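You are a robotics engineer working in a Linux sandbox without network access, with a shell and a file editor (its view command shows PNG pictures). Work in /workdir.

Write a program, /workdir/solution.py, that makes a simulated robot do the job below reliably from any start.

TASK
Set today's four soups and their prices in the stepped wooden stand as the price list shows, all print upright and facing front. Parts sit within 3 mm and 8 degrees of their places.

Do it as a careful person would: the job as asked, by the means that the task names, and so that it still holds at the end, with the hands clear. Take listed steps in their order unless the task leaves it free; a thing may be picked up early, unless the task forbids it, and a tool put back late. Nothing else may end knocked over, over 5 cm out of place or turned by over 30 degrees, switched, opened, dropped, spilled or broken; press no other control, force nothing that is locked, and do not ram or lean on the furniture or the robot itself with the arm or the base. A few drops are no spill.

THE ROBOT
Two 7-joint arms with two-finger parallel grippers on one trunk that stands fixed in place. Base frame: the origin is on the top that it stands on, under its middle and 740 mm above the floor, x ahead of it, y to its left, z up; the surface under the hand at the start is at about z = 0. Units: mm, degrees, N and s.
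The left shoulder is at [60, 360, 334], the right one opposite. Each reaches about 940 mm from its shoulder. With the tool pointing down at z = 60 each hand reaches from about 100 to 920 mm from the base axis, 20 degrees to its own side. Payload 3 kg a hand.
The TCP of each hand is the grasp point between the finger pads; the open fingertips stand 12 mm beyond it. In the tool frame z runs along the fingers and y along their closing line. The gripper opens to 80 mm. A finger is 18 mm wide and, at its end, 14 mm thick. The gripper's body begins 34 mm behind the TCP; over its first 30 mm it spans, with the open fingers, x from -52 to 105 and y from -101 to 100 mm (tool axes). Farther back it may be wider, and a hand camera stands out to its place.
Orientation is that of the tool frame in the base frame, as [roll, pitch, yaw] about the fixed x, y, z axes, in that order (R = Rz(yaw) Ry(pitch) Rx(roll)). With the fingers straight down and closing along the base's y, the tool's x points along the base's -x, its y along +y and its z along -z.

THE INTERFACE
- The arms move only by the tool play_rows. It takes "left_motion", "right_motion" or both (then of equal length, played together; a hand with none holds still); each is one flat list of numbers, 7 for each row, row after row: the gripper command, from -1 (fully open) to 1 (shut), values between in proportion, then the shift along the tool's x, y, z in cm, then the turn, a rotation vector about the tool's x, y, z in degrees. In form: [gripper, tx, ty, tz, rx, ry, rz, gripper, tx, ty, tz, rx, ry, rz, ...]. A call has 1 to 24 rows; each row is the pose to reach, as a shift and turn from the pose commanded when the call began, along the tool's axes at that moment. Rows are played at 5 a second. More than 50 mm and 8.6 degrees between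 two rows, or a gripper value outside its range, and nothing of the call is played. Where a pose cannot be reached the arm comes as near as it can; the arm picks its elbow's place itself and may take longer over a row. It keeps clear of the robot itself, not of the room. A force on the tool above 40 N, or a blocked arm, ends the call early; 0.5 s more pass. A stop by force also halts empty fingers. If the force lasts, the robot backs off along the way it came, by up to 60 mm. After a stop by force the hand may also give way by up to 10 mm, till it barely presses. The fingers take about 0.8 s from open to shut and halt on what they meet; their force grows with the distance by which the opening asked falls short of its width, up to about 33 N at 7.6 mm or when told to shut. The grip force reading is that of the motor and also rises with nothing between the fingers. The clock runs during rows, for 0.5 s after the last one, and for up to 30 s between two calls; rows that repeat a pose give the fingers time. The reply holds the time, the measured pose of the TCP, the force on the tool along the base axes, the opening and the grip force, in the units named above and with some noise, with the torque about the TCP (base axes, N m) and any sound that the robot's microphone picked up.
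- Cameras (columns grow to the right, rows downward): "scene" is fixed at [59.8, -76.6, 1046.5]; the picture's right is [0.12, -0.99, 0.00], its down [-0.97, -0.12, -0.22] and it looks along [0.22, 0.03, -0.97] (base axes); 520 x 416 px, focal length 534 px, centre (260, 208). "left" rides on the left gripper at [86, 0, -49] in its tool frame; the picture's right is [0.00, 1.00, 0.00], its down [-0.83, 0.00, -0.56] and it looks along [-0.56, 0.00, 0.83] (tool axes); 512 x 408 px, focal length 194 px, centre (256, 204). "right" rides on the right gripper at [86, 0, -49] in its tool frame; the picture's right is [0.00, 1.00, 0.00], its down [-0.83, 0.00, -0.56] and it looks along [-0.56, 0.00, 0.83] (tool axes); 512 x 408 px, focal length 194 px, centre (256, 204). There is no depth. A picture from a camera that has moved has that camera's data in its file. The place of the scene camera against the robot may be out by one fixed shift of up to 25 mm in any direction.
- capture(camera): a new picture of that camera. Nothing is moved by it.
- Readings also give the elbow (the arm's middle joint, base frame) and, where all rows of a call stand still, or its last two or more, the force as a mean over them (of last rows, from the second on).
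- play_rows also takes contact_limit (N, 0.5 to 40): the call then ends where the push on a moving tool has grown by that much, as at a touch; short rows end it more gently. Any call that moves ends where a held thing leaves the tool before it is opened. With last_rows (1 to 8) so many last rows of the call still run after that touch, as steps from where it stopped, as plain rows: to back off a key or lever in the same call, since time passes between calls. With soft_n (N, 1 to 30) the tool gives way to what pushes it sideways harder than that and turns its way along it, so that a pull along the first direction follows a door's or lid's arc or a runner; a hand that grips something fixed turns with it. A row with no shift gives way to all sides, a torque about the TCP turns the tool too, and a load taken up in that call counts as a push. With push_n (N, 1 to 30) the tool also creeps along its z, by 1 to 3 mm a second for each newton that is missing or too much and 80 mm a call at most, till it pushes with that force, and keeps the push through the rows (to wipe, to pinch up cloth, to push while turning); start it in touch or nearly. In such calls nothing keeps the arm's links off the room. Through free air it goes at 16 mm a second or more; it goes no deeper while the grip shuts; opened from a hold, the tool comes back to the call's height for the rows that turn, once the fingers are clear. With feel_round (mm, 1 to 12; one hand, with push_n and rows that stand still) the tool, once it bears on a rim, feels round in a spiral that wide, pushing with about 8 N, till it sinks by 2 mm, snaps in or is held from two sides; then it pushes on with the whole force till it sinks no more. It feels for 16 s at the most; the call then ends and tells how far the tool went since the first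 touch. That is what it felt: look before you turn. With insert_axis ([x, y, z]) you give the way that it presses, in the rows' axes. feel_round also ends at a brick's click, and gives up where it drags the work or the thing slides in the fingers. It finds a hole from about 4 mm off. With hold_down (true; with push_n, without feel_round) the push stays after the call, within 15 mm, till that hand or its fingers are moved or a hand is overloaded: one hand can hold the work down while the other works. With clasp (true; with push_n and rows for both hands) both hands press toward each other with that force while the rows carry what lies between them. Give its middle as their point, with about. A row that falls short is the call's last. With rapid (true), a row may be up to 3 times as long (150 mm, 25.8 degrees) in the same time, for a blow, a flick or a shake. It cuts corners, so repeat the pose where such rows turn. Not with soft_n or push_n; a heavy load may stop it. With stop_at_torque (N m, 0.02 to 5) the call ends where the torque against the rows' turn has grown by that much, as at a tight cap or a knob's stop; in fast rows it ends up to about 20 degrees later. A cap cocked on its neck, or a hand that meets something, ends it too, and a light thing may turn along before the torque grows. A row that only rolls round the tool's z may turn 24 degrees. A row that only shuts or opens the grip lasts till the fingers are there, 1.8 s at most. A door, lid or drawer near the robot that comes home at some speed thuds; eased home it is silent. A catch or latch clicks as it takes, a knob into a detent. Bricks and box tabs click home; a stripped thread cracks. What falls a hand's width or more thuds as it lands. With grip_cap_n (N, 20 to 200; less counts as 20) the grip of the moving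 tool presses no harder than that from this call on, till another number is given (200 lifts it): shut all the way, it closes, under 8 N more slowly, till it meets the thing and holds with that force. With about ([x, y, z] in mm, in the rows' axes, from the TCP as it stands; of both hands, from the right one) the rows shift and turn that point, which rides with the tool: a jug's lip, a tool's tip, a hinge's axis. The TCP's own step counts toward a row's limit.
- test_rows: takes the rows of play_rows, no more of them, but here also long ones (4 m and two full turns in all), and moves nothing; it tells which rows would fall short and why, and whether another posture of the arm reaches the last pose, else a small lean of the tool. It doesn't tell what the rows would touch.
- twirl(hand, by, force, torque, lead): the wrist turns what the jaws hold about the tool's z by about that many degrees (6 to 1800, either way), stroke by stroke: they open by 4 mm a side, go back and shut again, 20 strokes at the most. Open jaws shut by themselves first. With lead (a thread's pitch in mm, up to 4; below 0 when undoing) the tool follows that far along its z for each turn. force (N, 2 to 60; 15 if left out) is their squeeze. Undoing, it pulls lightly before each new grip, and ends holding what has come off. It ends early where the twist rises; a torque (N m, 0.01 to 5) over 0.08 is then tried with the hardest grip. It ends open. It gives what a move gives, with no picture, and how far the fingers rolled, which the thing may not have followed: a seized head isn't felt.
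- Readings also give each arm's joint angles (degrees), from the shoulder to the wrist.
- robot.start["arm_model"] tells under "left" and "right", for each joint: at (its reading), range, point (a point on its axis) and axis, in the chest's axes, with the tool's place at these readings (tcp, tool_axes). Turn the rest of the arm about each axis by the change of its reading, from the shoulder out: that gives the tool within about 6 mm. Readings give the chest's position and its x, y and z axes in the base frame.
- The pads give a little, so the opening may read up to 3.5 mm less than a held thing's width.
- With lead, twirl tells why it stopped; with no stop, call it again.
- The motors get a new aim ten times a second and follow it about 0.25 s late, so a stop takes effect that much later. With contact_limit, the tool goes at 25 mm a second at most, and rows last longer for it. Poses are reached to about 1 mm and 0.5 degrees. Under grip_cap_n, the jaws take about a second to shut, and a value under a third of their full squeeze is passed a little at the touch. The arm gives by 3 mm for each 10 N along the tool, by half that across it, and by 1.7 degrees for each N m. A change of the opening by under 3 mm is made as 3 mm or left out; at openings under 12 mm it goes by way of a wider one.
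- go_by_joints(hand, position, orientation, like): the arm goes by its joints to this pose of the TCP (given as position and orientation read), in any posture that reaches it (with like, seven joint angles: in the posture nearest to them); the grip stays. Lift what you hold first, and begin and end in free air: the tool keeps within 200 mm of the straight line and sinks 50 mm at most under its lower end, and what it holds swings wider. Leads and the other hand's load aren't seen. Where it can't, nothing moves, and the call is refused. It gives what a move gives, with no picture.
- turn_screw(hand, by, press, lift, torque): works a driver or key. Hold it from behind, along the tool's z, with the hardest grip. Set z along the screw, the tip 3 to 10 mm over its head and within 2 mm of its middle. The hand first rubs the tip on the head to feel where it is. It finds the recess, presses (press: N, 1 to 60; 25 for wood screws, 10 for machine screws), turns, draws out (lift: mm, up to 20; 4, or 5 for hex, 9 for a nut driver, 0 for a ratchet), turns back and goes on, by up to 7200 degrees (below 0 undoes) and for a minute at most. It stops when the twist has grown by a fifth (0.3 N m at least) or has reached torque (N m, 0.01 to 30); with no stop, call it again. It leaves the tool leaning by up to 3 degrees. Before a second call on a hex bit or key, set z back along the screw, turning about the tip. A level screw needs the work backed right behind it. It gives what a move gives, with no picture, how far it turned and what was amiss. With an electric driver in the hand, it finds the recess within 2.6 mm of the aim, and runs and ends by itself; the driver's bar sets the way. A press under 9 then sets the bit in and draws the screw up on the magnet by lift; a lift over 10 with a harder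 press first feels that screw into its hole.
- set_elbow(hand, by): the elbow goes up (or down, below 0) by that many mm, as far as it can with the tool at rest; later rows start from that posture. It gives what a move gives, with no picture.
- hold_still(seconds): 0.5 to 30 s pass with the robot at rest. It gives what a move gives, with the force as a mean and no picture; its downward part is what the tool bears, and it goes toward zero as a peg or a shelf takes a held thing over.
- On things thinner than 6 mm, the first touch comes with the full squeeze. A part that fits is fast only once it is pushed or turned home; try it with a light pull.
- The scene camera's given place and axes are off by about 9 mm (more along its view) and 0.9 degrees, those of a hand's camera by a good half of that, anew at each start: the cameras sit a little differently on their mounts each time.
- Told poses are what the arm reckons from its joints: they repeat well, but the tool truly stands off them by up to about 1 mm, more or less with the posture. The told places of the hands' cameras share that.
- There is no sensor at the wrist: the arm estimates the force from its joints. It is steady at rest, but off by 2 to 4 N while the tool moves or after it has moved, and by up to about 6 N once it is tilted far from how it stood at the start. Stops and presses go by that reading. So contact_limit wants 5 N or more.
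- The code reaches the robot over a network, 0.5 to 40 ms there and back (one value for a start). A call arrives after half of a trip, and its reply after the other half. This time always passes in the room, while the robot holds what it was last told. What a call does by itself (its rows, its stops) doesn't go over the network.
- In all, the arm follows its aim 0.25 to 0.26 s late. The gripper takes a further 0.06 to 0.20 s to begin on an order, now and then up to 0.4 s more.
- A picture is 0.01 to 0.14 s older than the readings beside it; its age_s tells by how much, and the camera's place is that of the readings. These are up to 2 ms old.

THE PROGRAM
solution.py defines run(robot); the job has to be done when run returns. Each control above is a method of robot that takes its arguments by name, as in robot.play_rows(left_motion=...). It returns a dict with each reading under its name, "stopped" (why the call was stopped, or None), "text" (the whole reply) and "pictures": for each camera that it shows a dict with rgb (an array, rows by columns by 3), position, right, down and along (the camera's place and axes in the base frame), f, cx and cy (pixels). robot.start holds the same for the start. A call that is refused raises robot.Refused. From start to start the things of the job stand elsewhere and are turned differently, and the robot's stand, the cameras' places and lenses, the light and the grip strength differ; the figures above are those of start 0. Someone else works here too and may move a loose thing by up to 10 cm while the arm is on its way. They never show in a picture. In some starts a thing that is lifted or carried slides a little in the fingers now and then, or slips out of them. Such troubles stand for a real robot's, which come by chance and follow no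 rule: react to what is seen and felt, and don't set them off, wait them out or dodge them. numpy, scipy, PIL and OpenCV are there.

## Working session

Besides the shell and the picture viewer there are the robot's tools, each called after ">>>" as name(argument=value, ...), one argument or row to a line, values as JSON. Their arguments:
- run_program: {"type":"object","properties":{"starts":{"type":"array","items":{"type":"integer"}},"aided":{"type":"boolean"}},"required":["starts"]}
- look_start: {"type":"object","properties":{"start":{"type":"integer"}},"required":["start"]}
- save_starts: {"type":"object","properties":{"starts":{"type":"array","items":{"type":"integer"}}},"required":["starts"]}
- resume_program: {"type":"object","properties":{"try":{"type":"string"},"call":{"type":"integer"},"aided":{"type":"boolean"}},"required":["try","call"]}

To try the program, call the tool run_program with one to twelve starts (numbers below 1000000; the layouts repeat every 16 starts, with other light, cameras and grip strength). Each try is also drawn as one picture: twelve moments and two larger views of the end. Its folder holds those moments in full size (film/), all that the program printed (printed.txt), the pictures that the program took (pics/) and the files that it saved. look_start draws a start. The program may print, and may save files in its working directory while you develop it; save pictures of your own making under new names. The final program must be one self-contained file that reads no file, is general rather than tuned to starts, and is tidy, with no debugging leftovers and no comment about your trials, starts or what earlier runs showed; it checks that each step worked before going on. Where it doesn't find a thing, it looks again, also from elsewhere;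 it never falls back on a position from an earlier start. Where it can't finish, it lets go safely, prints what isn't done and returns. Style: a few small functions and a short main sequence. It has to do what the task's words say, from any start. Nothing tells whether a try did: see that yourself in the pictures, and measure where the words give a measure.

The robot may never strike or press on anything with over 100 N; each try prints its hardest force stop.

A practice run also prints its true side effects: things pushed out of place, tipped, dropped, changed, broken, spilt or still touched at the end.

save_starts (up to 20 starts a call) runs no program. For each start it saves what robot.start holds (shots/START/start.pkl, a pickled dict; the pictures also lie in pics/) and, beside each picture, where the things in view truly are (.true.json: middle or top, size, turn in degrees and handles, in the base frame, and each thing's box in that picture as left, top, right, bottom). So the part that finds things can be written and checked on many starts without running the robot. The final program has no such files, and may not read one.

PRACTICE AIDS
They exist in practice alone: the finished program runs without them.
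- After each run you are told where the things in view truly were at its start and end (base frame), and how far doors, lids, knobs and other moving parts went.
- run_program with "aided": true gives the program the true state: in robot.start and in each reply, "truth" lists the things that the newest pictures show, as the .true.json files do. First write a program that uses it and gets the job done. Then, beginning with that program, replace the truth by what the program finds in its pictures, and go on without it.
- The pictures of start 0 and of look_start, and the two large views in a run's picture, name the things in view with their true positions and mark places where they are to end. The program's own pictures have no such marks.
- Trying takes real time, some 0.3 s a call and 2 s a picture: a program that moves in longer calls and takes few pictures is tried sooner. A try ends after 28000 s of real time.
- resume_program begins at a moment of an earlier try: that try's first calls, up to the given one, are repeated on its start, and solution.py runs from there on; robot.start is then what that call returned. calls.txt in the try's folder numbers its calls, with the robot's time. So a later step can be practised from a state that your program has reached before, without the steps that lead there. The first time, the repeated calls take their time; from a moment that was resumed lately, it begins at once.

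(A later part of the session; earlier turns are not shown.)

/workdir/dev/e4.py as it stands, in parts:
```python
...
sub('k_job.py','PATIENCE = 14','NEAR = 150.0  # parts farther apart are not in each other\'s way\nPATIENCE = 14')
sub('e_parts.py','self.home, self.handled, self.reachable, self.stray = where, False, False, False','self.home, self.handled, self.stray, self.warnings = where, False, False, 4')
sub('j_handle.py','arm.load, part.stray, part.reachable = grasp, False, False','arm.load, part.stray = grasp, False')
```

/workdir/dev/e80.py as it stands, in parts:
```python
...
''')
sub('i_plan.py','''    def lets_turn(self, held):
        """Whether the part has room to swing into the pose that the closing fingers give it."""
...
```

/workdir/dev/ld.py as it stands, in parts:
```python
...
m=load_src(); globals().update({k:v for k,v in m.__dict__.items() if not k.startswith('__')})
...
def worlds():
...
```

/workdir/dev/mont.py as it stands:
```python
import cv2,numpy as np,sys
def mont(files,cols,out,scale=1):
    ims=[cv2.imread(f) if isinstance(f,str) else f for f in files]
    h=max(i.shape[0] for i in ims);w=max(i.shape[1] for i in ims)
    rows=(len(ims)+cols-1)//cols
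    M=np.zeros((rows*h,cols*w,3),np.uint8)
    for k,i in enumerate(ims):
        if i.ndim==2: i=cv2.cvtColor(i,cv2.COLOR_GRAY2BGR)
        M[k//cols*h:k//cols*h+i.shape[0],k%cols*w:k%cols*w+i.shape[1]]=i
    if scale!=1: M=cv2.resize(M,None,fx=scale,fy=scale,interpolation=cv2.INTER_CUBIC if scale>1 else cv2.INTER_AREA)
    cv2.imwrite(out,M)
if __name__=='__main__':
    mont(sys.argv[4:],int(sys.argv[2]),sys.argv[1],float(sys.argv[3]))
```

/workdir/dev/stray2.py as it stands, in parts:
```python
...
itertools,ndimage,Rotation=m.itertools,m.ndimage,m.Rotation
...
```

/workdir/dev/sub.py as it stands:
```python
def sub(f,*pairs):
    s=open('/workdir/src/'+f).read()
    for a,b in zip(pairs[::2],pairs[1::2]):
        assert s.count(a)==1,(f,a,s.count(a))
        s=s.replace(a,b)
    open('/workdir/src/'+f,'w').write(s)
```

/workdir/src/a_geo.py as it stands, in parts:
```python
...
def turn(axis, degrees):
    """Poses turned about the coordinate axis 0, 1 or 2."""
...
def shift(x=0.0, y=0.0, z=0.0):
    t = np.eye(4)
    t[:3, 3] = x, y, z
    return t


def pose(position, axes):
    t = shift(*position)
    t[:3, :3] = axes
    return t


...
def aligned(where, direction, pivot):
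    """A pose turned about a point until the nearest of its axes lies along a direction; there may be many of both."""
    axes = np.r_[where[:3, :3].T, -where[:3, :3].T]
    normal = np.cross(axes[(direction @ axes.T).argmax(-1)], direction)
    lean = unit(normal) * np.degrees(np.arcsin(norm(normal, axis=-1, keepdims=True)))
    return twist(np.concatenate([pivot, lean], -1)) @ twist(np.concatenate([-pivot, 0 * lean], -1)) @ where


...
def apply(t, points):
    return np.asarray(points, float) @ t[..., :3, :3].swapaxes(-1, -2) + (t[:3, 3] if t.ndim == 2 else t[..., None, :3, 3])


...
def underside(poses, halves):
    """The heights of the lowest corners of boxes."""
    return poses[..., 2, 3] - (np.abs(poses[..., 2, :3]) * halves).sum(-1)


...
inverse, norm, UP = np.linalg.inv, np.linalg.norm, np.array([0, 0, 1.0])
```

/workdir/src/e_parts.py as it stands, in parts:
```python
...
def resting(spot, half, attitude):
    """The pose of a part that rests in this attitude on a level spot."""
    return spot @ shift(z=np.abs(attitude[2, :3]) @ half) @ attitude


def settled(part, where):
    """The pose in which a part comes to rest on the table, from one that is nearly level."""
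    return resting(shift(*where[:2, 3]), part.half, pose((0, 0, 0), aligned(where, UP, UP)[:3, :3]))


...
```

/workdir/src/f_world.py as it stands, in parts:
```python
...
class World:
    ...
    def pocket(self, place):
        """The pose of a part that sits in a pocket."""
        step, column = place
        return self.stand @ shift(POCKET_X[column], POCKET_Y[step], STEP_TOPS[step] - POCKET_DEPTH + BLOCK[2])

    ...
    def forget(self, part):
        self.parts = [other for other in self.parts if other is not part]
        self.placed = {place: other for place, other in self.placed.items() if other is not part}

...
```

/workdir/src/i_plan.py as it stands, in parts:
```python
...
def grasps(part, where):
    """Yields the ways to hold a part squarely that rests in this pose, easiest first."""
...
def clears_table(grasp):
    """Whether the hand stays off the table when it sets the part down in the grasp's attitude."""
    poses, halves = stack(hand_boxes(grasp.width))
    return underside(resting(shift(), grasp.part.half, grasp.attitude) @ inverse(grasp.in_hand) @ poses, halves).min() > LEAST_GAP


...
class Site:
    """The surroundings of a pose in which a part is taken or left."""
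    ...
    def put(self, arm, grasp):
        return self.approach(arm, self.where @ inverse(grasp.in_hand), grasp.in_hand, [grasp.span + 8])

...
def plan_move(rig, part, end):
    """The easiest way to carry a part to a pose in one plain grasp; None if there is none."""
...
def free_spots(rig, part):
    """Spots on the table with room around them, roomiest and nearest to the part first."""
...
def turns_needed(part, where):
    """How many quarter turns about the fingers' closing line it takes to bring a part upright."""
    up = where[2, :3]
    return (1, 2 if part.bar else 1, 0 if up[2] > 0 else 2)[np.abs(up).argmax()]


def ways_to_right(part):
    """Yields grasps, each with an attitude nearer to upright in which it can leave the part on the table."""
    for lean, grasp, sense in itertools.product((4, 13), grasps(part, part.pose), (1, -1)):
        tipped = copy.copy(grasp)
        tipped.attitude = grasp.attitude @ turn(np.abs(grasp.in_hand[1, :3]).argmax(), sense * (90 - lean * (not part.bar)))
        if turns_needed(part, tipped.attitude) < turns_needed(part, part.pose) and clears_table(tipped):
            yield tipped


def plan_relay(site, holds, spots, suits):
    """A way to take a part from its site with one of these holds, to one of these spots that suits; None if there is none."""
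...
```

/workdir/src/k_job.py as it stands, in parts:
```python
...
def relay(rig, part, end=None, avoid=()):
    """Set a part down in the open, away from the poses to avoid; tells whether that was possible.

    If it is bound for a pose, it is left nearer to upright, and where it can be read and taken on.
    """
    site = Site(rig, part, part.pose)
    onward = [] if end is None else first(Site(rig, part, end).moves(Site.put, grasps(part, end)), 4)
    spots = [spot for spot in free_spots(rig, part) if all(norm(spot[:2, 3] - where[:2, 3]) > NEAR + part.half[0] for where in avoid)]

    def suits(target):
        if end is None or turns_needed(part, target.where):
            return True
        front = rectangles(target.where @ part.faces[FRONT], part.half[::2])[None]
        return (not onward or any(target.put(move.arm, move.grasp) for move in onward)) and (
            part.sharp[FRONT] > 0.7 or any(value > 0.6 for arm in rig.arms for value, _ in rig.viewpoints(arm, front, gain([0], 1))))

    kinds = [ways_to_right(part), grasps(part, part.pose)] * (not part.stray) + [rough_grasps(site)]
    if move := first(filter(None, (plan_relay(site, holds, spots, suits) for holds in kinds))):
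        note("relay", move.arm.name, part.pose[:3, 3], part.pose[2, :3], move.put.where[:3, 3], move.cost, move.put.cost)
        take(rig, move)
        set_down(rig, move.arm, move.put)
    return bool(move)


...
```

```bash
cd /workdir; for s in 96 97 98 99 110; do echo "--- $s"; grep -E "survey p|DROP|!!Trouble|!!Misfit|STOP|room|rake|relay|back" runs/031_start$s/notes.txt | grep -v -E "NoWay|staged" | cut -c1-175 | head -42; done
```

```text
--- 96
 419  41 c207 survey parts 22 placed 0 matched 18 of 18 clutter 34 unread 1 lying [629.1, -372.4, 8.0, 0.0, -1.0, 0.0] cpu 142
 419  41 c207 relay right [462.3, 15.1, 18.0] [0.0, -0.0, 1.0] [460.0, -560.0, 18.0] 132.89 8.77
 486  44 c233 relay right [112.6, -454.9, 18.0] [-0.0, -0.0, 1.0] [285.0, -560.0, 18.0] 571.54 258.67
 549  46 c265 !!Trouble a part did not stay where it was set down [279, -646, 124] run/run/work/fill_next/relay/set_down
 652  60 c312 survey parts 22 placed 0 matched 18 of 18 clutter 38 unread 1 lying [630.8, -372.3, 8.8, -0.0, -1.0, -0.0] cpu 204
 652  60 c312 room [630.8, -372.3, 8.8] [107.2, 177.4, 178.0, 239.8]
 652  60 c312 relay right [518.0, -345.0, 18.0] [0.0, -0.0, 1.0] [460.0, -420.0, 18.0] 44.86 6.18
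 705  63 c337 room [630.8, -372.3, 8.8] [170.2, 177.4, 178.0, 239.8]
 705  63 c337 !!Trouble no hand can get at a part or a pocket [501, -282, 98] run/run/work/clear_strays/make_room
 846  77 c386 survey parts 22 placed 0 matched 18 of 18 clutter 37 unread 1 lying [466.0, -710.3, 13.8, 0.0, -0.9, 0.4] cpu 301
 846  77 c386 relay right [466.0, -710.3, 13.8] [0.0, -0.9, 0.4] [530.0, -525.0, 8.0] 462.53 72.95
 872  77 c396 !!Misfit the fingers did not get a part free [518, -693, 21] run/work/clear_strays/relay/take
1000  90 c450 survey parts 22 placed 0 matched 18 of 18 clutter 36 unread 1 lying [631.1, -373.1, 8.9, 0.0, -1.0, 0.0] cpu 357
1000  90 c450 room [631.1, -373.1, 8.9] [171.3, 177.9, 178.1, 238.7]
1000  90 c450 !!Trouble no hand can get at a part or a pocket [523, -316, 134] run/run/work/clear_strays/make_room
1137 103 c500 survey parts 22 placed 0 matched 18 of 18 clutter 37 unread 1 lying [631.1, -372.4, 9.9, 0.0, -1.0, 0.1] cpu 423
1137 103 c500 room [631.1, -372.4, 9.9] [171.7, 177.8, 178.1, 239.0]
1137 103 c500 !!Trouble no hand can get at a part or a pocket [523, -315, 134] run/run/work/clear_strays/make_room
1317 117 c554 survey parts 22 placed 0 matched 18 of 18 clutter 34 unread 1 lying [630.8, -372.1, 9.0, 0.0, 1.0, 0.1] cpu 525
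1317 117 c554 room [630.8, -372.1, 9.0] [170.4, 177.9, 178.6, 239.8]
1317 117 c554 !!Trouble no hand can get at a part or a pocket [523, -316, 134] run/run/work/clear_strays/make_room
1599 140 c665 survey parts 21 placed 0 matched 18 of 18 clutter 35 unread 0 lying cpu 628
1599 140 c665 relay left [87.8, -213.1, 18.0] [-0.0, -0.0, 1.0] [285.0, -210.0, 18.0] 271.08 24.51
1617 140 c672 relay left [87.8, -213.1, 18.0] [-0.0, -0.0, 1.0] [285.0, -210.0, 18.0] 233.23 63.28
1621 140 c677 relay left [87.8, -213.1, 18.0] [-0.0, -0.0, 1.0] [285.0, -210.0, 18.0] 311.1 54.7
1677 144 c718 relay left [217.5, -273.4, 18.0] [-0.0, -0.0, 1.0] [285.0, -210.0, 18.0] 292.88 30.71
1701 145 c731 relay left [217.5, -273.4, 18.0] [-0.0, -0.0, 1.0] [285.0, -210.0, 18.0] 322.35 34.7
1911 164 c885 relay right [437.3, -128.2, 18.0] [-0.0, -0.0, 1.0] [390.0, -350.0, 18.0] 80.13 13.77
2196 187 c1086 DROP False (2, 3) [12.7, 45.9, 145.9]
2561 220 c1248 survey parts 11 placed 10 matched 8 of 8 clutter 36 unread 1 lying [222.0, -21.5, 69.8, 0.0, 1.0, -0.0] cpu 790
2561 220 c1248 relay left [222.0, -21.5, 69.8] [0.0, 1.0, -0.0] [425.0, 210.0, 8.0] 130.17 22.17
2619 222 c1278 relay left [424.6, 210.1, 8.0] [0.0, 1.0, 0.0] [425.0, 245.0, 19.3] 174.79 22.51
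2884 246 c1469 relay left [88.5, -213.6, 18.0] [0.0, -0.0, 1.0] [355.0, -245.0, 18.0] 267.61 22.56
2895 246 c1478 relay left [88.5, -213.6, 18.0] [0.0, -0.0, 1.0] [355.0, -245.0, 18.0] 285.55 27.1
2959 250 c1520 !!Trouble a part slipped out of the fingers [359, -246, 144] deliver/take/visit/slide/call
3075 263 c1577 survey parts 7 placed 15 matched 3 of 3 clutter 33 unread 2 lying [629.0, -371.9, 8.0, -0.0, -1.0, -0.0] [411.9, -290.6, 8.0, 0.0, -1.0, 0.0] cpu 892
3075 263 c1577 relay right [411.9, -290.6, 8.0] [0.0, -1.0, 0.0] [390.0, -315.0, 19.3] 179.6 44.62
3167 267 c1623 DROP False (3, 2) [18.6, 36.9, 158.3]
3322 284 c1690 survey parts 7 placed 15 matched 3 of 3 clutter 35 unread 2 lying [630.4, -371.7, 8.0, -0.0, -1.0, -0.0] [220.3, -43.5, 79.9, 0.0, -0.0, 1.0] cpu 978
3322 284 c1690 relay left [220.3, -43.5, 79.9] [0.0, -0.0, 1.0] [390.0, -245.0, 18.0] 117.85 21.48
3737 320 c1917 survey parts 4 placed 18 matched 0 of 0 clutter 33 unread 1 lying [632.3, -372.8, 7.8, -0.0, 1.0, -0.0] cpu 1101
3737 320 c1917 room [632.3, -372.8, 7.8] [389.3, 430.1, 472.7, 498.1]
--- 97
 420  43 c210 survey parts 21 placed 0 matched 18 of 18 clutter 37 unread 0 lying cpu 147
 531  51 c273 relay left [60.5, -80.1, 18.0] [0.0, -0.0, 1.0] [215.0, -140.0, 18.0] 192.12 24.25
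1032  95 c641 DROP False (2, 2) [123.9, 48.8, 152.4]
1205 113 c717 survey parts 9 placed 12 matched 6 of 6 clutter 38 unread 1 lying [442.6, -212.2, 79.6, 0.0, -0.0, -1.0] cpu 248
1205 113 c717 relay right [442.6, -212.2, 79.6] [0.0, -0.0, -1.0] [460.0, -420.0, 18.0] 140.61 6.86
1400 129 c852 relay right [93.0, -32.0, 18.0] [-0.0, -0.0, 1.0] [180.0, 105.0, 18.0] 250.14 83.67
1527 137 c941 DROP False (3, 2) [101.2, 12.2, 144.1]
1671 154 c1003 survey parts 5 placed 16 matched 2 of 2 clutter 41 unread 1 lying [376.2, -183.1, 59.7, -0.0, 0.0, 1.0] cpu 354
1671 154 c1003 relay left [376.2, -183.1, 59.7] [-0.0, 0.0, 1.0] [180.0, -105.0, 18.0] 278.88 20.06
1712 155 c1024 STOP go_by_joints stopped (left hand): the arm was blocked (arm near the robot's body); the commanded pose is now the  [108.5, -159.1, 137.9] [232.0, -360.0, 97
1718 155 c1024 !!Trouble stopped (left hand): the arm was blocked (arm near the robot's body); the commanded pose is now the measured one [108, -159, 138] relay/set_down/read_
1843 169 c1083 survey parts 5 placed 16 matched 2 of 2 clutter 42 unread 0 lying cpu 442
2073 190 c1209 survey parts 3 placed 18 matched 0 of 0 clutter 41 unread 0 lying cpu 527
--- 98
 327  42 c172 survey parts 21 placed 0 matched 18 of 18 clutter 41 unread 1 lying cpu 121
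 640  67 c381 DROP False (1, 1) [54.0, -5.4, 151.2]
 858  89 c486 survey parts 15 placed 6 matched 12 of 12 clutter 39 unread 2 lying [313.9, -90.3, 50.2, 0.0, 1.0, 0.2] cpu 205
 858  89 c486 relay right [313.9, -90.3, 50.2] [0.0, 1.0, 0.2] [180.0, 70.0, 8.0] 102.8 71.72
 961  95 c548 relay right [521.9, -329.3, 18.0] [-0.0, -0.0, 1.0] [460.0, -490.0, 18.0] 68.04 8.04
1034 101 c596 !!Misfit the stand has been moved [325, -96, 76] deliver/insert/insert/look_at_stand/picture/check_stand
1216 117 c688 survey parts 14 placed 7 matched 11 of 11 clutter 39 unread 2 lying [180.4, 70.5, 8.0, -0.0, 1.0, 0.0] cpu 279
1462 138 c869 DROP False (2, 2) [91.6, -29.5, 159.9]
1643 155 c951 survey parts 9 placed 12 matched 6 of 6 clutter 37 unread 3 lying [180.5, 70.4, 8.0, -0.0, 1.0, 0.0] [431.3, -249.5, 12.0, 1.0, 0.0, -0.0] cpu 384
1643 155 c951 relay left [291.5, -320.1, 18.0] [0.0, -0.0, 1.0] [285.0, -315.0, 18.0] 25.72 26.11
1706 158 c976 relay right [180.5, 70.4, 8.0] [-0.0, 1.0, 0.0] [180.0, 70.0, 8.0] 127.52 87.7
1750 161 c1004 relay right [431.3, -249.5, 12.0] [1.0, 0.0, -0.0] [460.0, -385.0, 12.0] 141.42 11.41
1788 164 c1029 relay right [180.4, 70.0, 8.0] [-0.0, 1.0, 0.0] [180.0, 70.0, 8.0] 128.54 88.51
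1828 167 c1056 relay right [459.0, -385.6, 12.0] [1.0, -0.0, -0.0] [460.0, -385.0, 12.0] 53.02 53.05
1864 170 c1080 relay right [180.3, 69.2, 8.0] [-0.0, 1.0, 0.0] [180.0, 70.0, 8.0] 127.92 87.92
1907 173 c1107 relay right [460.8, -385.2, 12.0] [1.0, -0.0, -0.0] [460.0, -385.0, 12.0] 52.46 52.47
1944 176 c1132 relay right [459.5, -386.2, 12.0] [1.0, -0.0, -0.0] [460.0, -385.0, 12.0] 52.51 52.32
1978 179 c1156 relay right [460.3, -385.2, 12.0] [1.0, -0.0, -0.0] [460.0, -385.0, 12.0] 53.5 53.47
2012 182 c1180 relay right [460.8, -385.2, 12.0] [1.0, -0.0, -0.0] [460.0, -385.0, 12.0] 52.67 52.67
2047 185 c1204 relay right [460.0, -385.5, 12.0] [1.0, -0.0, -0.0] [460.0, -385.0, 12.0] 52.37 52.29
2082 188 c1228 relay right [460.7, -385.7, 12.0] [1.0, -0.0, -0.0] [460.0, -385.0, 12.0] 53.38 53.27
2120 191 c1253 relay right [460.8, -384.7, 12.0] [1.0, -0.0, -0.0] [460.0, -385.0, 12.0] 52.74 52.79
2158 194 c1278 relay right [461.0, -384.8, 12.0] [1.0, -0.0, -0.0] [460.0, -385.0, 12.0] 53.28 53.27
2193 197 c1302 relay right [461.0, -385.0, 12.0] [1.0, -0.0, 0.0] [460.0, -385.0, 12.0] 52.42 52.42
2228 200 c1327 relay left [461.4, -386.1, 12.0] [1.0, -0.0, 0.0] [460.0, -385.0, 20.2] 214.58 46.68
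2405 216 c1463 relay right [280.1, 303.1, 18.0] [0.0, 0.0, 1.0] [460.0, 350.0, 18.0] 58.7 40.51
2684 243 c1625 survey parts 4 placed 17 matched 1 of 1 clutter 38 unread 1 lying [181.0, 69.8, 8.0, 0.0, 1.0, -0.0] cpu 532
2684 243 c1625 relay right [181.0, 69.8, 8.0] [0.0, 1.0, -0.0] [180.0, 70.0, 8.0] 127.87 87.82
2748 245 c1648 !!Misfit the stand has been moved [258, 39, 164] fill_next/relay/set_down/look/picture/check_stand
2863 257 c1695 survey parts 4 placed 17 matched 1 of 1 clutter 44 unread 1 lying [181.6, 70.5, 8.0, 0.0, 1.0, -0.0] cpu 611
2863 257 c1695 relay right [181.6, 70.5, 8.0] [0.0, 1.0, -0.0] [180.0, 70.0, 8.0] 127.7 87.6
2915 260 c1720 relay right [180.0, 69.8, 8.0] [0.0, 1.0, -0.0] [180.0, 70.0, 8.0] 128.21 88.22
2950 262 c1742 !!Misfit the stand has been moved [281, 163, 186] fill_next/relay/set_down/look/picture/check_stand
3074 275 c1794 survey parts 4 placed 17 matched 1 of 1 clutter 43 unread 1 lying [180.9, 70.0, 8.0, 0.0, 1.0, -0.0] cpu 701
3074 275 c1794 relay right [180.9, 70.0, 8.0] [0.0, 1.0, -0.0] [180.0, 70.0, 8.0] 127.9 87.85
3109 276 c1800 !!Misfit the stand has been moved [181, 70, 139] work/fill_next/relay/take/picture/check_stand
3215 288 c1844 survey parts 4 placed 17 matched 1 of 1 clutter 43 unread 1 lying [180.4, 70.2, 8.0, 0.0, 1.0, -0.0] cpu 778
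3215 288 c1844 relay right [180.4, 70.2, 8.0] [0.0, 1.0, -0.0] [180.0, 70.0, 8.0] 127.52 87.91
3269 291 c1871 relay right [180.9, 69.7, 8.0] [0.0, 1.0, -0.0] [180.0, 70.0, 8.0] 127.49 88.36
3304 293 c1893 !!Misfit the stand has been moved [282, 163, 186] fill_next/relay/set_down/look/picture/check_stand
3419 305 c1941 survey parts 4 placed 17 matched 1 of 1 clutter 40 unread 1 lying [180.6, 69.7, 8.0, 0.0, 1.0, -0.0] cpu 865
3419 305 c1941 relay right [180.6, 69.7, 8.0] [0.0, 1.0, -0.0] [180.0, 70.0, 8.0] 128.0 88.54
--- 99
 377  39 c186 survey parts 21 placed 0 matched 18 of 18 clutter 37 unread 2 lying cpu 114
 377  39 c186 relay left [175.9, 294.6, 18.0] [-0.0, -0.0, 1.0] [425.0, -385.0, 18.0] 356.44 45.73
 468  42 c221 relay right [504.0, 156.1, 18.0] [0.0, 0.0, 1.0] [180.0, 105.0, 18.0] 122.23 21.51
 653  56 c344 relay left [105.3, -27.6, 18.0] [0.0, -0.0, 1.0] [215.0, -105.0, 18.0] 189.34 30.85
 804  70 c458 relay left [273.6, -339.8, 18.0] [0.0, -0.0, 1.0] [285.0, -350.0, 18.0] 28.05 27.71
 893  74 c512 DROP False (1, 3) [131.2, -56.4, 144.2]
1005  86 c559 survey parts 15 placed 6 matched 12 of 12 clutter 38 unread 2 lying [220.5, -47.1, 8.0, 0.0, 1.0, 0.0] [165.2, 6.0, 8.0, -0.0, -1.0, -0.0] cpu 201
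1005  86 c559 relay left [220.5, -47.1, 8.0] [0.0, 1.0, 0.0] [285.0, -315.0, 8.0] 122.12 88.4
1062  89 c584 relay left [165.2, 6.0, 8.0] [-0.0, -1.0, -0.0] [215.0, -105.0, 8.0] 211.94 51.94
1108  93 c612 relay right [284.0, -314.2, 8.0] [0.0, 1.0, 0.0] [320.0, -350.0, 19.3] 234.89 129.51
1523 129 c910 DROP False (3, 4) [48.3, 23.6, 145.2]
1668 145 c966 survey parts 7 placed 14 matched 4 of 4 clutter 42 unread 2 lying [216.7, -108.0, 8.0, -0.0, -1.0, 0.0] [379.7, 128.3, 74.1, 1.0, 0.0, 0.0] cpu 318
1668 145 c966 relay right [379.7, 128.3, 74.1] [1.0, 0.0, 0.0] [180.0, 105.0, 12.0] 369.82 19.26
1720 147 c992 relay right [180.5, 101.7, 12.0] [1.0, 0.0, 0.0] [180.0, 105.0, 12.0] 71.31 71.1
1781 151 c1026 relay right [180.6, 104.2, 12.0] [1.0, 0.0, 0.0] [180.0, 105.0, 12.0] 70.99 71.17
1828 154 c1054 relay right [180.5, 105.4, 12.0] [1.0, 0.0, 0.0] [180.0, 105.0, 12.0] 70.9 71.44
1878 157 c1082 relay right [180.0, 104.3, 12.0] [1.0, 0.0, 0.0] [180.0, 105.0, 12.0] 71.78 71.61
1922 160 c1109 relay right [180.6, 105.4, 12.0] [1.0, -0.0, 0.0] [180.0, 105.0, 12.0] 71.5 71.46
1958 163 c1133 relay right [180.9, 105.4, 12.0] [1.0, -0.0, 0.0] [180.0, 105.0, 12.0] 71.03 71.47
1979 164 c1143 !!Misfit the fingers did not get a part free [181, 105, 16] run/run/work/fill_next/relay/take
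2113 177 c1203 survey parts 7 placed 14 matched 4 of 4 clutter 41 unread 2 lying [216.9, -108.6, 8.0, -0.0, -1.0, 0.0] [141.8, 193.1, 12.0, -1.0, 0.0, -0.0] cpu 416
2113 177 c1203 relay right [141.8, 193.1, 12.0] [-1.0, 0.0, -0.0] [180.0, 140.0, 12.0] 148.79 89.39
2177 179 c1234 !!Trouble a part did not stay where it was set down [284, 172, 200] run/run/work/fill_next/relay/set_down
2299 192 c1285 survey parts 7 placed 14 matched 4 of 4 clutter 43 unread 2 lying [216.4, -108.3, 8.0, -0.0, -1.0, 0.0] [180.6, 140.3, 12.0, 1.0, -0.0, -0.0] cpu 491
2299 192 c1285 relay right [180.6, 140.3, 12.0] [1.0, -0.0, -0.0] [180.0, 140.0, 12.0] 83.78 69.44
2350 194 c1309 !!Trouble a part did not stay where it was set down [284, 171, 200] run/run/work/fill_next/relay/set_down
2457 206 c1354 survey parts 7 placed 14 matched 4 of 4 clutter 42 unread 2 lying [216.6, -108.7, 8.0, -0.0, -1.0, 0.0] [180.3, 140.6, 12.0, 1.0, -0.0, 0.0] cpu 561
2457 206 c1354 relay right [180.3, 140.6, 12.0] [1.0, -0.0, 0.0] [390.0, -140.0, 20.2] 187.23 26.22
2559 213 c1416 relay right [216.6, -108.7, 8.0] [-0.0, -1.0, 0.0] [180.0, -140.0, 19.3] 206.12 28.39
2826 239 c1582 survey parts 3 placed 18 matched 0 of 0 clutter 42 unread 0 lying cpu 643
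--- 110
 339  40 c177 survey parts 21 placed 0 matched 18 of 18 clutter 36 unread 1 lying cpu 93
 339  40 c177 relay left [460.3, -176.6, 18.0] [0.0, 0.0, 1.0] [530.0, 315.0, 18.0] 91.91 8.54
 410  42 c203 relay right [130.4, -453.7, 18.0] [0.0, 0.0, 1.0] [495.0, -525.0, 18.0] 380.51 99.35
 465  44 c234 !!Trouble a part did not stay where it was set down [495, -538, 115] run/run/work/fill_next/relay/set_down
 585  57 c302 survey parts 21 placed 0 matched 18 of 18 clutter 38 unread 0 lying cpu 158
 585  57 c302 relay right [478.5, -227.3, 18.0] [-0.0, 0.0, 1.0] [495.0, -420.0, 18.0] 128.33 10.05
 796  71 c431 relay left [208.6, -260.3, 18.0] [0.0, -0.0, 1.0] [250.0, -280.0, 18.0] 164.88 26.37
 819  72 c445 !!Trouble a part slipped out of the fingers [250, -280, 160] set_down/visit/travel/hop/call
 960  85 c515 survey parts 19 placed 2 matched 16 of 16 clutter 39 unread 0 lying cpu 229
1226 106 c692 DROP False (1, 3) [124.3, 51.8, 160.9]
1402 122 c770 survey parts 14 placed 7 matched 11 of 11 clutter 38 unread 1 lying [345.2, -180.3, 70.1, -0.0, 1.0, -0.0] cpu 306
1402 122 c770 relay right [345.2, -180.3, 70.1] [-0.0, 1.0, -0.0] [495.0, -525.0, 8.0] 166.5 25.2
1447 124 c796 relay right [494.4, -524.4, 8.0] [0.0, 1.0, -0.0] [495.0, -525.0, 8.0] 112.65 72.65
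1483 127 c820 relay right [494.7, -525.2, 8.0] [0.0, 1.0, -0.0] [495.0, -525.0, 8.0] 112.42 72.43
1519 130 c844 relay right [494.8, -525.0, 8.0] [-0.0, 1.0, -0.0] [495.0, -525.0, 8.0] 112.5 72.51
1553 133 c868 relay right [494.2, -524.5, 8.0] [0.0, 1.0, -0.0] [495.0, -525.0, 8.0] 112.32 72.36
1569 134 c878 !!Misfit the fingers did not get a part free [494, -524, 15] run/run/work/fill_next/relay/take
1686 145 c927 survey parts 14 placed 7 matched 11 of 11 clutter 40 unread 1 lying [410.1, -523.9, 8.0, 0.0, 1.0, -0.0] cpu 385
1686 145 c927 relay right [410.1, -523.9, 8.0] [0.0, 1.0, -0.0] [495.0, -525.0, 8.0] 126.73 72.61
1749 148 c955 relay right [494.7, -525.5, 8.0] [0.0, 1.0, -0.0] [495.0, -525.0, 8.0] 126.49 72.41
1766 149 c966 !!Trouble a part slipped out of the fingers [502, -524, 92] relay/take/visit/slide/call
1891 161 c1019 survey parts 14 placed 7 matched 11 of 11 clutter 36 unread 1 lying [510.8, -525.0, 12.0, 1.0, -0.0, 0.0] cpu 450
1891 161 c1019 relay right [510.8, -525.0, 12.0] [1.0, -0.0, 0.0] [495.0, -525.0, 12.0] 100.68 8.27
1947 164 c1044 relay right [494.2, -525.2, 12.0] [1.0, -0.0, -0.0] [495.0, -525.0, 12.0] 56.46 56.42
1981 167 c1068 relay right [495.5, -523.7, 12.0] [1.0, -0.0, -0.0] [495.0, -525.0, 12.0] 56.39 56.6
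2015 170 c1092 relay right [495.5, -525.1, 12.0] [1.0, -0.0, -0.0] [495.0, -525.0, 12.0] 56.52 56.51
2051 173 c1116 relay right [495.5, -525.3, 12.0] [1.0, -0.0, -0.0] [495.0, -525.0, 12.0] 56.9 56.9
2088 176 c1140 relay right [494.5, -525.4, 12.0] [1.0, 0.0, -0.0] [495.0, -525.0, 12.0] 56.44 56.48
2105 177 c1151 !!Misfit the fingers did not get a part free [494, -524, 43] run/run/work/fill_next/relay/take
2232 189 c1202 survey parts 14 placed 7 matched 11 of 11 clutter 37 unread 1 lying [494.4, -524.5, 12.0, 1.0, 0.0, -0.0] cpu 526
2232 189 c1202 relay right [494.4, -524.5, 12.0] [1.0, 0.0, -0.0] [495.0, -525.0, 12.0] 99.96 75.97
2278 190 c1220 !!Misfit the hand met something on its way down [496, -525, 36] run/work/fill_next/relay/set_down/lower
2291 190 c1227 !!Misfit the hand met something on its way down [497, -525, 36] run/run/work/free_hands/set_down/lower
2304 190 c1234 !!Misfit the hand met something on its way down [494, -560, 36] run/run/work/free_hands/set_down/lower
2316 190 c1241 !!Misfit the hand met something on its way down [496, -560, 36] run/run/work/free_hands/set_down/lower
2332 190 c1248 !!Misfit the hand met something on its way down [495, -560, 36] run/run/work/free_hands/set_down/lower
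2337 190 c1251 !!Trouble a part slipped out of the fingers [499, -554, 140] set_down/visit/travel/hop/call
2460 202 c1303 survey parts 14 placed 7 matched 11 of 11 clutter 36 unread 1 lying [508.1, -572.8, 12.0, -1.0, -0.0, -0.0] cpu 586
2460 202 c1303 relay right [508.1, -572.8, 12.0] [-1.0, -0.0, -0.0] [460.0, -525.0, 20.2] 273.43 23.58
2717 223 c1475 DROP False (2, 3) [8.5, 18.2, 145.5]
2888 239 c1548 survey parts 10 placed 11 matched 7 of 7 clutter 36 unread 1 lying [334.5, -69.5, 80.4, -0.0, 0.0, -1.0] cpu 676
2888 239 c1548 relay left [334.5, -69.5, 80.4] [-0.0, 0.0, -1.0] [425.0, 245.0, 18.0] 137.05 7.35
```

```bash
cd /workdir
cat dev/t37.py; nproc; grep -h " stray " runs/03*/notes.txt runs/02[5-9]*/notes.txt | cut -c15-170 | head -70
```

```text
# offline sequencing with ideal handling
from ld import *
rig,get=worlds()
ops=[]
def take(rig,mv):
    mv.arm.load=mv.grasp; rig.world.forget(mv.grasp.part); ops.append('%s%d'%(mv.arm.name[0],mv.cost))
def set_down(rig,arm,put):
    p=arm.load.part; arm.load=None; ops[-1]+='>R%s%s'%(p.pose[:2,3].round().astype(int),put.where[:2,3].round().astype(int)); p.pose=put.where; rig.world.parts.append(p); p.handled=True; p.sharp[:]=1
def insert(rig,arm,put,place):
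    rig.world.placed[place]=arm.load.part; arm.load=None; ops[-1]+='>%d%d'%place
def read_parts(rig,parts):
    for p in parts: p.sharp[:]=1
m.sweep_with=lambda rig,mv:ops.append('SWEEP%s%s(%d)'%((mv.end[:2,3]-mv.put.way[0][:2,3]).round(),mv.put.where[:3,0].round(1),mv.put.cost))
m.take,m.set_down,m.insert,m.read_parts=take,set_down,insert,read_parts; m.note=lambda *a:a[0]=="room" and ops.append("room%s"%a[1].round()); m.likeness=lambda a,b:1
for s in map(int,sys.argv[1:]):
    w=get(s); w.parts=[p for p in w.parts if p.pose[0,3]<640]; rnd=np.random.default_rng(s); t0=time.time(); ops.clear()
    w.clutter=[(shift(*c[0][:2,3],26),np.r_[c[1][:2],26]) for c in w.clutter if c[0][0,3]>540]
    need=[p for p in w.parts if not (abs(xyy(p.pose)[3]+90)<6 and min(norm(p.pose[:2,3]-x) for x in((291,-320),(346,-430),(291,-220),(346,-330),(346,-380),(291,-270)))<5) and not (p.bar and abs(p.pose[0,3]-335)<3)]
    rnd.shuffle(need); M={}
    for place in sorted(w.wanted):
        c=[p for p in need if p.bar==(place[1]==0)]
        if c: need.remove(c[0]); M[place]=c[0]
    m.match=lambda w:{k:v for k,v in M.items() if k not in w.placed}
    import signal; signal.signal(signal.SIGALRM,lambda *a:((_ for _ in ()).throw(Trouble("timeout")))); signal.alarm(270)
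    try:
        while True:
            try:
                if not m.fill_next(rig): break
            except Trouble as e:
                if 'swept' not in str(e): raise
                m.free_hands(rig)
    except Trouble as e: ops.append('FAIL '+str(e))
    print(s,'%.0fs'%(time.time()-t0),len(w.placed),' '.join(ops),flush=True)
2
 stray False [218.0, 274.0, 88.0] [219.5, 273.6, 91.4] [-0.0, -0.0, 1.0] 0.43 0.05 0.09 True
stray False [354.0, 60.0, 72.0] [354.9, 58.9, 59.9] [0.0, -0.1, -1.0] 0.63 0.01 0.14 True
stray False [382.0, -278.0, 24.0] [383.6, -276.9, 20.1] [0.0, 0.0, 1.0] 0.73 0.03 0.15 True
stray True [118.0, 254.0, 8.0] [98.7, 249.0, 23.2] [0.1, -0.8, -0.6] 0.68 0.11 0.29 True
stray True [138.0, 246.0, 8.0] [95.2, 246.3, 23.9] [-0.1, -0.0, 1.0] 0.53 0.1 0.22 True
stray True [-42.0, 86.0, 88.0] [-96.8, 140.0, 29.6] [-0.2, 0.8, 0.6] 1.36 0.0 1.13 True
stray True [116.0, 252.0, 8.0] [97.7, 246.2, 23.7] [-0.1, -0.1, 1.0] 0.56 0.09 0.24 True
stray True [128.0, 244.0, 16.0] [96.3, 248.7, 23.4] [-0.1, -0.9, 0.4] 0.72 0.16 0.31 True
stray True [376.0, -664.0, 48.0] [423.1, -715.8, 10.1] [0.0, 1.0, -0.1] 1.36 0.0 1.07 True
stray True [380.0, -666.0, 48.0] [418.6, -711.8, 12.6] [-0.0, 1.0, -0.3] 1.36 0.0 1.08 True
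stray True [374.0, -664.0, 48.0] [418.7, -710.7, 12.1] [-0.0, 1.0, 0.3] 1.36 0.0 1.12 True
stray True [444.0, -666.0, 40.0] [405.6, -715.3, 8.2] [0.0, -1.0, 0.0] 1.35 0.0 1.12 True
stray True [130.0, 244.0, 8.0] [96.0, 244.1, 24.5] [-0.1, -0.0, 1.0] 0.6 0.11 0.25 True
 stray True [142.0, 240.0, 8.0] [96.7, 246.4, 23.0] [-0.1, 0.9, -0.5] 0.74 0.14 0.3 True
 stray True [138.0, 242.0, 8.0] [96.9, 243.2, 25.5] [-0.1, 0.1, -1.0] 0.56 0.09 0.23 True
 stray True [134.0, 242.0, 8.0] [96.0, 243.5, 17.6] [0.0, -0.0, 1.0] 0.66 0.12 0.29 True
 stray True [140.0, 240.0, 8.0] [95.8, 246.3, 23.2] [-0.1, -0.9, 0.5] 0.74 0.14 0.31 True
 stray True [140.0, 240.0, 8.0] [95.7, 246.8, 23.0] [-0.1, -0.8, 0.5] 0.73 0.13 0.31 True
 stray True [138.0, 240.0, 8.0] [95.9, 242.5, 25.9] [-0.1, -0.1, 1.0] 0.63 0.1 0.26 True
 stray True [134.0, 242.0, 8.0] [95.7, 242.3, 17.5] [-0.0, 0.0, 1.0] 0.67 0.12 0.29 True
 stray True [140.0, 238.0, 8.0] [94.6, 246.0, 22.8] [-0.1, 0.8, -0.5] 0.74 0.1 0.31 True
 stray True [130.0, 234.0, 8.0] [94.1, 239.1, 18.0] [0.0, -0.0, 1.0] 0.6 0.15 0.26 True
 stray True [132.0, 234.0, 8.0] [94.0, 239.1, 18.2] [-0.0, 0.0, 1.0] 0.62 0.14 0.27 True
 stray True [132.0, 234.0, 8.0] [91.8, 239.4, 18.3] [0.0, -0.0, 1.0] 0.6 0.15 0.26 True
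 stray True [136.0, 236.0, 8.0] [93.1, 239.2, 26.8] [-0.1, -0.1, 1.0] 0.62 0.11 0.26 True
 stray True [132.0, 234.0, 8.0] [94.2, 239.6, 18.6] [0.0, -0.0, 1.0] 0.6 0.15 0.26 True
 stray True [140.0, 230.0, 8.0] [93.3, 242.7, 22.7] [0.1, -0.9, -0.5] 0.69 0.11 0.29 True
stray True [268.0, 346.0, 16.0] [225.6, 355.3, 18.0] [-0.0, 0.1, 1.0] 0.86 0.02 0.38 True
stray False [350.0, -38.0, 72.0] [355.4, -38.3, 70.7] [-0.0, -1.0, 0.1] 0.98 0.07 0.22 True
 stray False [252.0, 62.0, 48.0] [253.8, 60.6, 39.1] [-0.1, 0.0, 1.0] 0.69 0.04 0.18 True
479 stray True [156.0, 164.0, 16.0] [138.2, 208.7, 17.8] [0.0, 0.1, 1.0] 0.92 0.01 0.42 True
stray False [344.0, -186.0, 64.0] [345.2, -180.3, 70.1] [-0.0, 1.0, -0.0] 1.0 0.08 0.24 True
 stray False [334.0, -70.0, 88.0] [334.5, -69.5, 80.4] [-0.0, 0.0, -1.0] 0.54 0.09 0.11 True
stray True [584.0, -364.0, 8.0] [630.8, -372.3, 8.8] [-0.0, -1.0, -0.0] 0.9 0.06 0.37 True
stray True [476.0, -662.0, 56.0] [466.0, -710.3, 13.8] [0.0, -0.9, 0.4] 1.35 0.0 1.07 True
stray True [580.0, -362.0, 8.0] [631.1, -373.1, 8.9] [0.0, -1.0, 0.0] 0.9 0.06 0.37 True
stray True [578.0, -360.0, 8.0] [631.1, -372.4, 9.9] [0.0, -1.0, 0.1] 0.85 0.05 0.34 True
stray True [600.0, -368.0, 8.0] [630.8, -372.1, 9.0] [0.0, 1.0, 0.1] 0.91 0.06 0.35 True
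stray True [-42.0, -140.0, 80.0] [-113.1, -121.7, 17.4] [0.0, 0.9, -0.4] 1.39 0.0 1.18 True
stray True [-42.0, -70.0, 104.0] [-126.6, -99.1, 39.9] [-0.5, -0.9, -0.1] 1.39 0.0 1.18 True
stray True [-42.0, 66.0, 104.0] [-100.6, 104.1, 20.4] [-0.1, -0.9, -0.4] 1.37 0.0 1.12 True
 stray True [-42.0, 78.0, 104.0] [-110.7, 116.2, 30.6] [-0.0, -0.9, 0.3] 1.38 0.0 1.23 True
 stray True [-36.0, -110.0, 88.0] [-94.9, -163.8, 40.1] [-0.4, 0.9, -0.2] 1.35 0.0 1.14 True
 stray True [20.0, 44.0, 128.0] [-76.6, 98.1, 74.6] [-0.1, 0.5, -0.9] 1.18 0.02 0.94 True
 stray False [224.0, -22.0, 64.0] [222.0, -21.5, 69.8] [0.0, 1.0, -0.0] 1.02 0.06 0.26 True
 stray False [220.0, -42.0, 88.0] [220.3, -43.5, 79.9] [0.0, -0.0, 1.0] 0.67 0.03 0.15 True
 stray True [-42.0, 94.0, 64.0] [-92.7, 159.3, 27.5] [-0.1, 0.4, 0.9] 1.37 0.0 1.15 True
 stray True [580.0, -362.0, 8.0] [632.3, -372.8, 7.8] [-0.0, 1.0, -0.0] 0.91 0.06 0.37 True
 stray True [-42.0, 94.0, 64.0] [-92.4, 157.7, 26.0] [-0.1, 0.4, 0.9] 1.37 0.0 1.14 True
 stray True [580.0, -362.0, 8.0] [631.0, -373.1, 7.7] [-0.0, -1.0, -0.0] 0.9 0.06 0.38 True
 stray True [-42.0, 74.0, 88.0] [-97.8, 113.6, 24.7] [-0.0, -1.0, 0.3] 1.38 0.0 1.19 True
 stray True [584.0, -362.0, 8.0] [631.9, -370.7, 8.4] [0.0, 1.0, 0.0] 0.89 0.07 0.33 True
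stray False [442.0, -214.0, 88.0] [442.6, -212.2, 79.6] [0.0, -0.0, -1.0] 0.35 0.02 0.08 True
 stray False [380.0, -184.0, 72.0] [376.2, -183.1, 59.7] [-0.0, 0.0, 1.0] 0.38 0.04 0.08 True
stray False [310.0, -90.0, 48.0] [313.9, -90.3, 50.2] [0.0, 1.0, 0.2] 0.82 0.04 0.19 True
stray False [380.0, 132.0, 72.0] [379.7, 128.3, 74.1] [1.0, 0.0, 0.0] 0.71 0.03 0.16 True
```

```bash
cd /workdir/dev; cat > t87.py <<'E'
# offline: right a fallen part, ideal handling
from ld import *
rig,get=worlds(); ops=[]
def take(rig,mv): mv.arm.load=mv.grasp; rig.world.forget(mv.grasp.part); ops.append('%s%d'%(mv.arm.name[0],mv.cost+mv.put.cost))
def set_down(rig,arm,put):
    p=arm.load.part; arm.load=None; p.pose=shift(*rnd.normal(0,.7,2))@settled(p,put.where); p.pose=pose(p.pose[:3,3],(turn(2,rnd.normal(0,2))@p.pose)[:3,:3]); rig.world.parts.append(p); p.sharp[:]=1
    ops[-1]+='>%s%s'%(p.pose[:2,3].round().astype(int),'xyz'[abs(p.pose[2,:3]).argmax()]+'-'*(p.pose[2,2]<-.9))
m.take,m.set_down=take,set_down; m.note=lambda *a:None
ATT=dict(down=turn(0,180),flat=turn(0,90),flat2=turn(0,-90),side=turn(1,90))
bar=sys.argv[1]=='bar'
for s in map(int,sys.argv[2:]):
  for name,att in ATT.items():
    if name=='flat2': continue
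    w=get(s); w.parts=[p for p in w.parts if p.pose[0,3]<640]; rnd=np.random.default_rng(s*7+len(name)); t0=time.time(); ops.clear()
    w.clutter=[(shift(*c[0][:2,3],26),np.r_[c[1][:2],26]) for c in w.clutter if c[0][0,3]>540]
    places=sorted(w.wanted); k=rnd.integers(0,14)
    for pl in places[:k]:
        p=[p for p in w.parts if p.bar==(pl[1]==0)][0]; w.parts.remove(p); w.placed[pl]=p
    pl=[x for x in places[k:] if (x[1]==0)==bar][0]
    p=[p for p in w.parts if p.bar==bar][0]; p.pose=w.pocket(pl); spots=free_spots(rig,p)
    p.pose=resting(spots[rnd.integers(0,min(20,len(spots)))]@turn(2,rnd.uniform(0,360)),p.half,att); p.sharp[:]=1; a=p.pose[:2,3].round().astype(int)
    for i in range(6):
        if p.upright and plan_move(rig,p,w.pocket(pl)): ops.append('OK'); break
        if not m.relay(rig,p,w.pocket(pl)): ops.append('NONE'); break
    print(s,name,k,a,'%.0fs'%(time.time()-t0),' '.join(ops),flush=True)
E
(timeout 280 python t87.py block 0 4 8 12 > /tmp/a.txt 2>&1 &  timeout 280 python t87.py bar 0 4 8 12 > /tmp/b.txt 2>&1; wait); cut -c1-200 /tmp/a.txt /tmp/b.txt
```

```text
Traceback (most recent call last):
  File "/workdir/dev/t87.py", line 24, in <module>
    if not m.relay(rig,p,w.pocket(pl)): ops.append('NONE'); break
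           ~~~~~~~^^^^^^^^^^^^^^^^^^^^
  File "/workdir/src/k_job.py", line 57, in relay
    set_down(rig, move.arm, move.put)
    ~~~~~~~~^^^^^^^^^^^^^^^^^^^^^^^^^
  File "/workdir/dev/t87.py", line 7, in set_down
    ops[-1]+='>%s%s'%(p.pose[:2,3].round().astype(int),'xyz'[abs(p.pose[2,:3]).argmax()]+'-'*(p.pose[2,2]<-.9))
                                                                                         ~~~^^~~~~~~~~~~~~~~~~
TypeError: can't multiply sequence by non-int of type 'numpy.bool'
Traceback (most recent call last):
  File "/workdir/dev/t87.py", line 24, in <module>
    if not m.relay(rig,p,w.pocket(pl)): ops.append('NONE'); break
           ~~~~~~~^^^^^^^^^^^^^^^^^^^^
  File "/workdir/src/k_job.py", line 57, in relay
    set_down(rig, move.arm, move.put)
    ~~~~~~~~^^^^^^^^^^^^^^^^^^^^^^^^^
  File "/workdir/dev/t87.py", line 7, in set_down
    ops[-1]+='>%s%s'%(p.pose[:2,3].round().astype(int),'xyz'[abs(p.pose[2,:3]).argmax()]+'-'*(p.pose[2,2]<-.9))
                                                                                         ~~~^^~~~~~~~~~~~~~~~~
TypeError: can't multiply sequence by non-int of type 'numpy.bool'
```

```bash
cd /workdir/dev; sed -i "s/'-'\*(p.pose\[2,2\]<-.9)/'-'*int(p.pose[2,2]<-.9)/" t87.py; cat > e1.py <<'E'
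from sub import sub
sub('i_plan.py','''def ways_to_right(part):
    """Yields grasps, each with an attitude nearer to upright in which it can leave the part on the table."""
    for lean, grasp, sense in itertools.product((4, 13), grasps(part, part.pose), (1, -1)):
        tipped = copy.copy(grasp)
        tipped.attitude = grasp.attitude @ turn(np.abs(grasp.in_hand[1, :3]).argmax(), sense * (90 - lean * (not part.bar)))
        if turns_needed(part, tipped.attitude) < turns_needed(part, part.pose) and clears_table(tipped):
            yield tipped
''','''def ways_to_right(part, where):
    """Yields grasps, each with an attitude nearer to upright in which it can leave the part; a block tips the last bit by itself."""
    turns = turns_needed(part, where)
    for angle, grasp, sense in itertools.product((90,) if part.bar else (60,) if turns > 1 else (86, 77), grasps(part, where), (1, -1)):
        tipped = copy.copy(grasp)
        tipped.attitude = grasp.attitude @ turn(np.abs(grasp.in_hand[1, :3]).argmax(), sense * angle)
        if turns_needed(part, tipped.attitude) < turns and clears_table(tipped):
            yield tipped
''')
sub('e_parts.py','''    """The pose in which a part comes to rest on the table, from one that is nearly level."""
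    return resting(shift(*where[:2, 3]), part.half, pose((0, 0, 0), aligned(where, UP, UP)[:3, :3]))
''','''    """The pose in which a part comes to rest on the table, if it tips from this one about its lowest corner."""
    level = aligned(where, UP, apply(where, -np.sign(where[2, :3]) * part.half))
    return shift(z=-underside(level, part.half)) @ level
''')
sub('k_job.py','''        if end is None or turns_needed(part, target.where):
            return True
        front''','''        if end is None:
            return True
        if turns_needed(part, target.where):
            level = settled(part, target.where)
            return plan_relay(Site(rig, part, level), ways_to_right(part, level), [shift(*level[:2, 3])], lambda _: True)
        front''','ways_to_right(part), grasps','ways_to_right(part, part.pose), grasps')
E
python e1.py; (timeout 400 python t87.py block 0 4 8 12 > /tmp/a.txt 2>&1 &  timeout 400 python t87.py bar 0 4 8 12 > /tmp/b.txt 2>&1; wait); cut -c1-200 /tmp/a.txt /tmp/b.txt
```

```text
0 down 10 [285 385] 12s r212>[317 378]x r293>[320 385]x l252>[323 385]z OK
0 flat 10 [285 385] 5s r447>[286 385]y r279>[320 380]z OK
0 side 10 [285 385] 8s r391>[286 385]x r361>[285 385]x r232>[317 381]z OK
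4 down 12 [390 280] 2s l57>[398 284]x r275>[392 279]z OK
4 flat 12 [390 280] 5s r213>[390 280]y l183>[393 281]z OK
4 side 12 [390 280] 1s r282>[394 278]z OK
8 down 2 [215  35] 7s r204>[318 446]x l232>[323 452]z OK
8 flat 2 [215  35] 23s l202>[426 314]y l270>[430 314]z OK
8 side 2 [215  35] 49s l230>[321 454]x l235>[323 452]z OK
12 down 7 [180 -35] 3s r125>[ 360 -321]x l291>[ 360 -313]z OK
12 flat 7 [180 -35] 11s l212>[ 354 -315]y r256>[ 357 -318]z OK
12 side 7 [180 -35] 16s l181>[ 354 -315]x r260>[ 359 -318]z OK
0 down 10 [320 210] 4s l114>[356 245]x r337>[355 245]z OK
0 flat 10 [320 210] 4s l184>[356 245]x r257>[355 245]z OK
0 side 10 [320 210] 4s r61>[356 245]x l235>[355 245]z OK
4 down 12 [ 390 -560] 10s r157>[ 390 -560]x r329>[ 389 -559]z OK
4 flat 12 [ 390 -560] 5s r210>[ 390 -560]x r283>[ 389 -559]z OK
4 side 12 [ 390 -560] 7s r329>[ 390 -560]z OK
8 down 2 [355 315] 3s l113>[321 349]x l381>[321 351]z OK
8 flat 2 [355 315] 3s l174>[321 349]x l317>[321 351]z OK
8 side 2 [355 315] 1s l233>[321 349]z OK
12 down 7 [320 385] 7s l141>[424 420]x r363>[391 421]z OK
12 flat 7 [320 385] 6s l229>[354 420]x r301>[356 421]z OK
12 side 7 [320 385] 9s r324>[354 420]z OK
```

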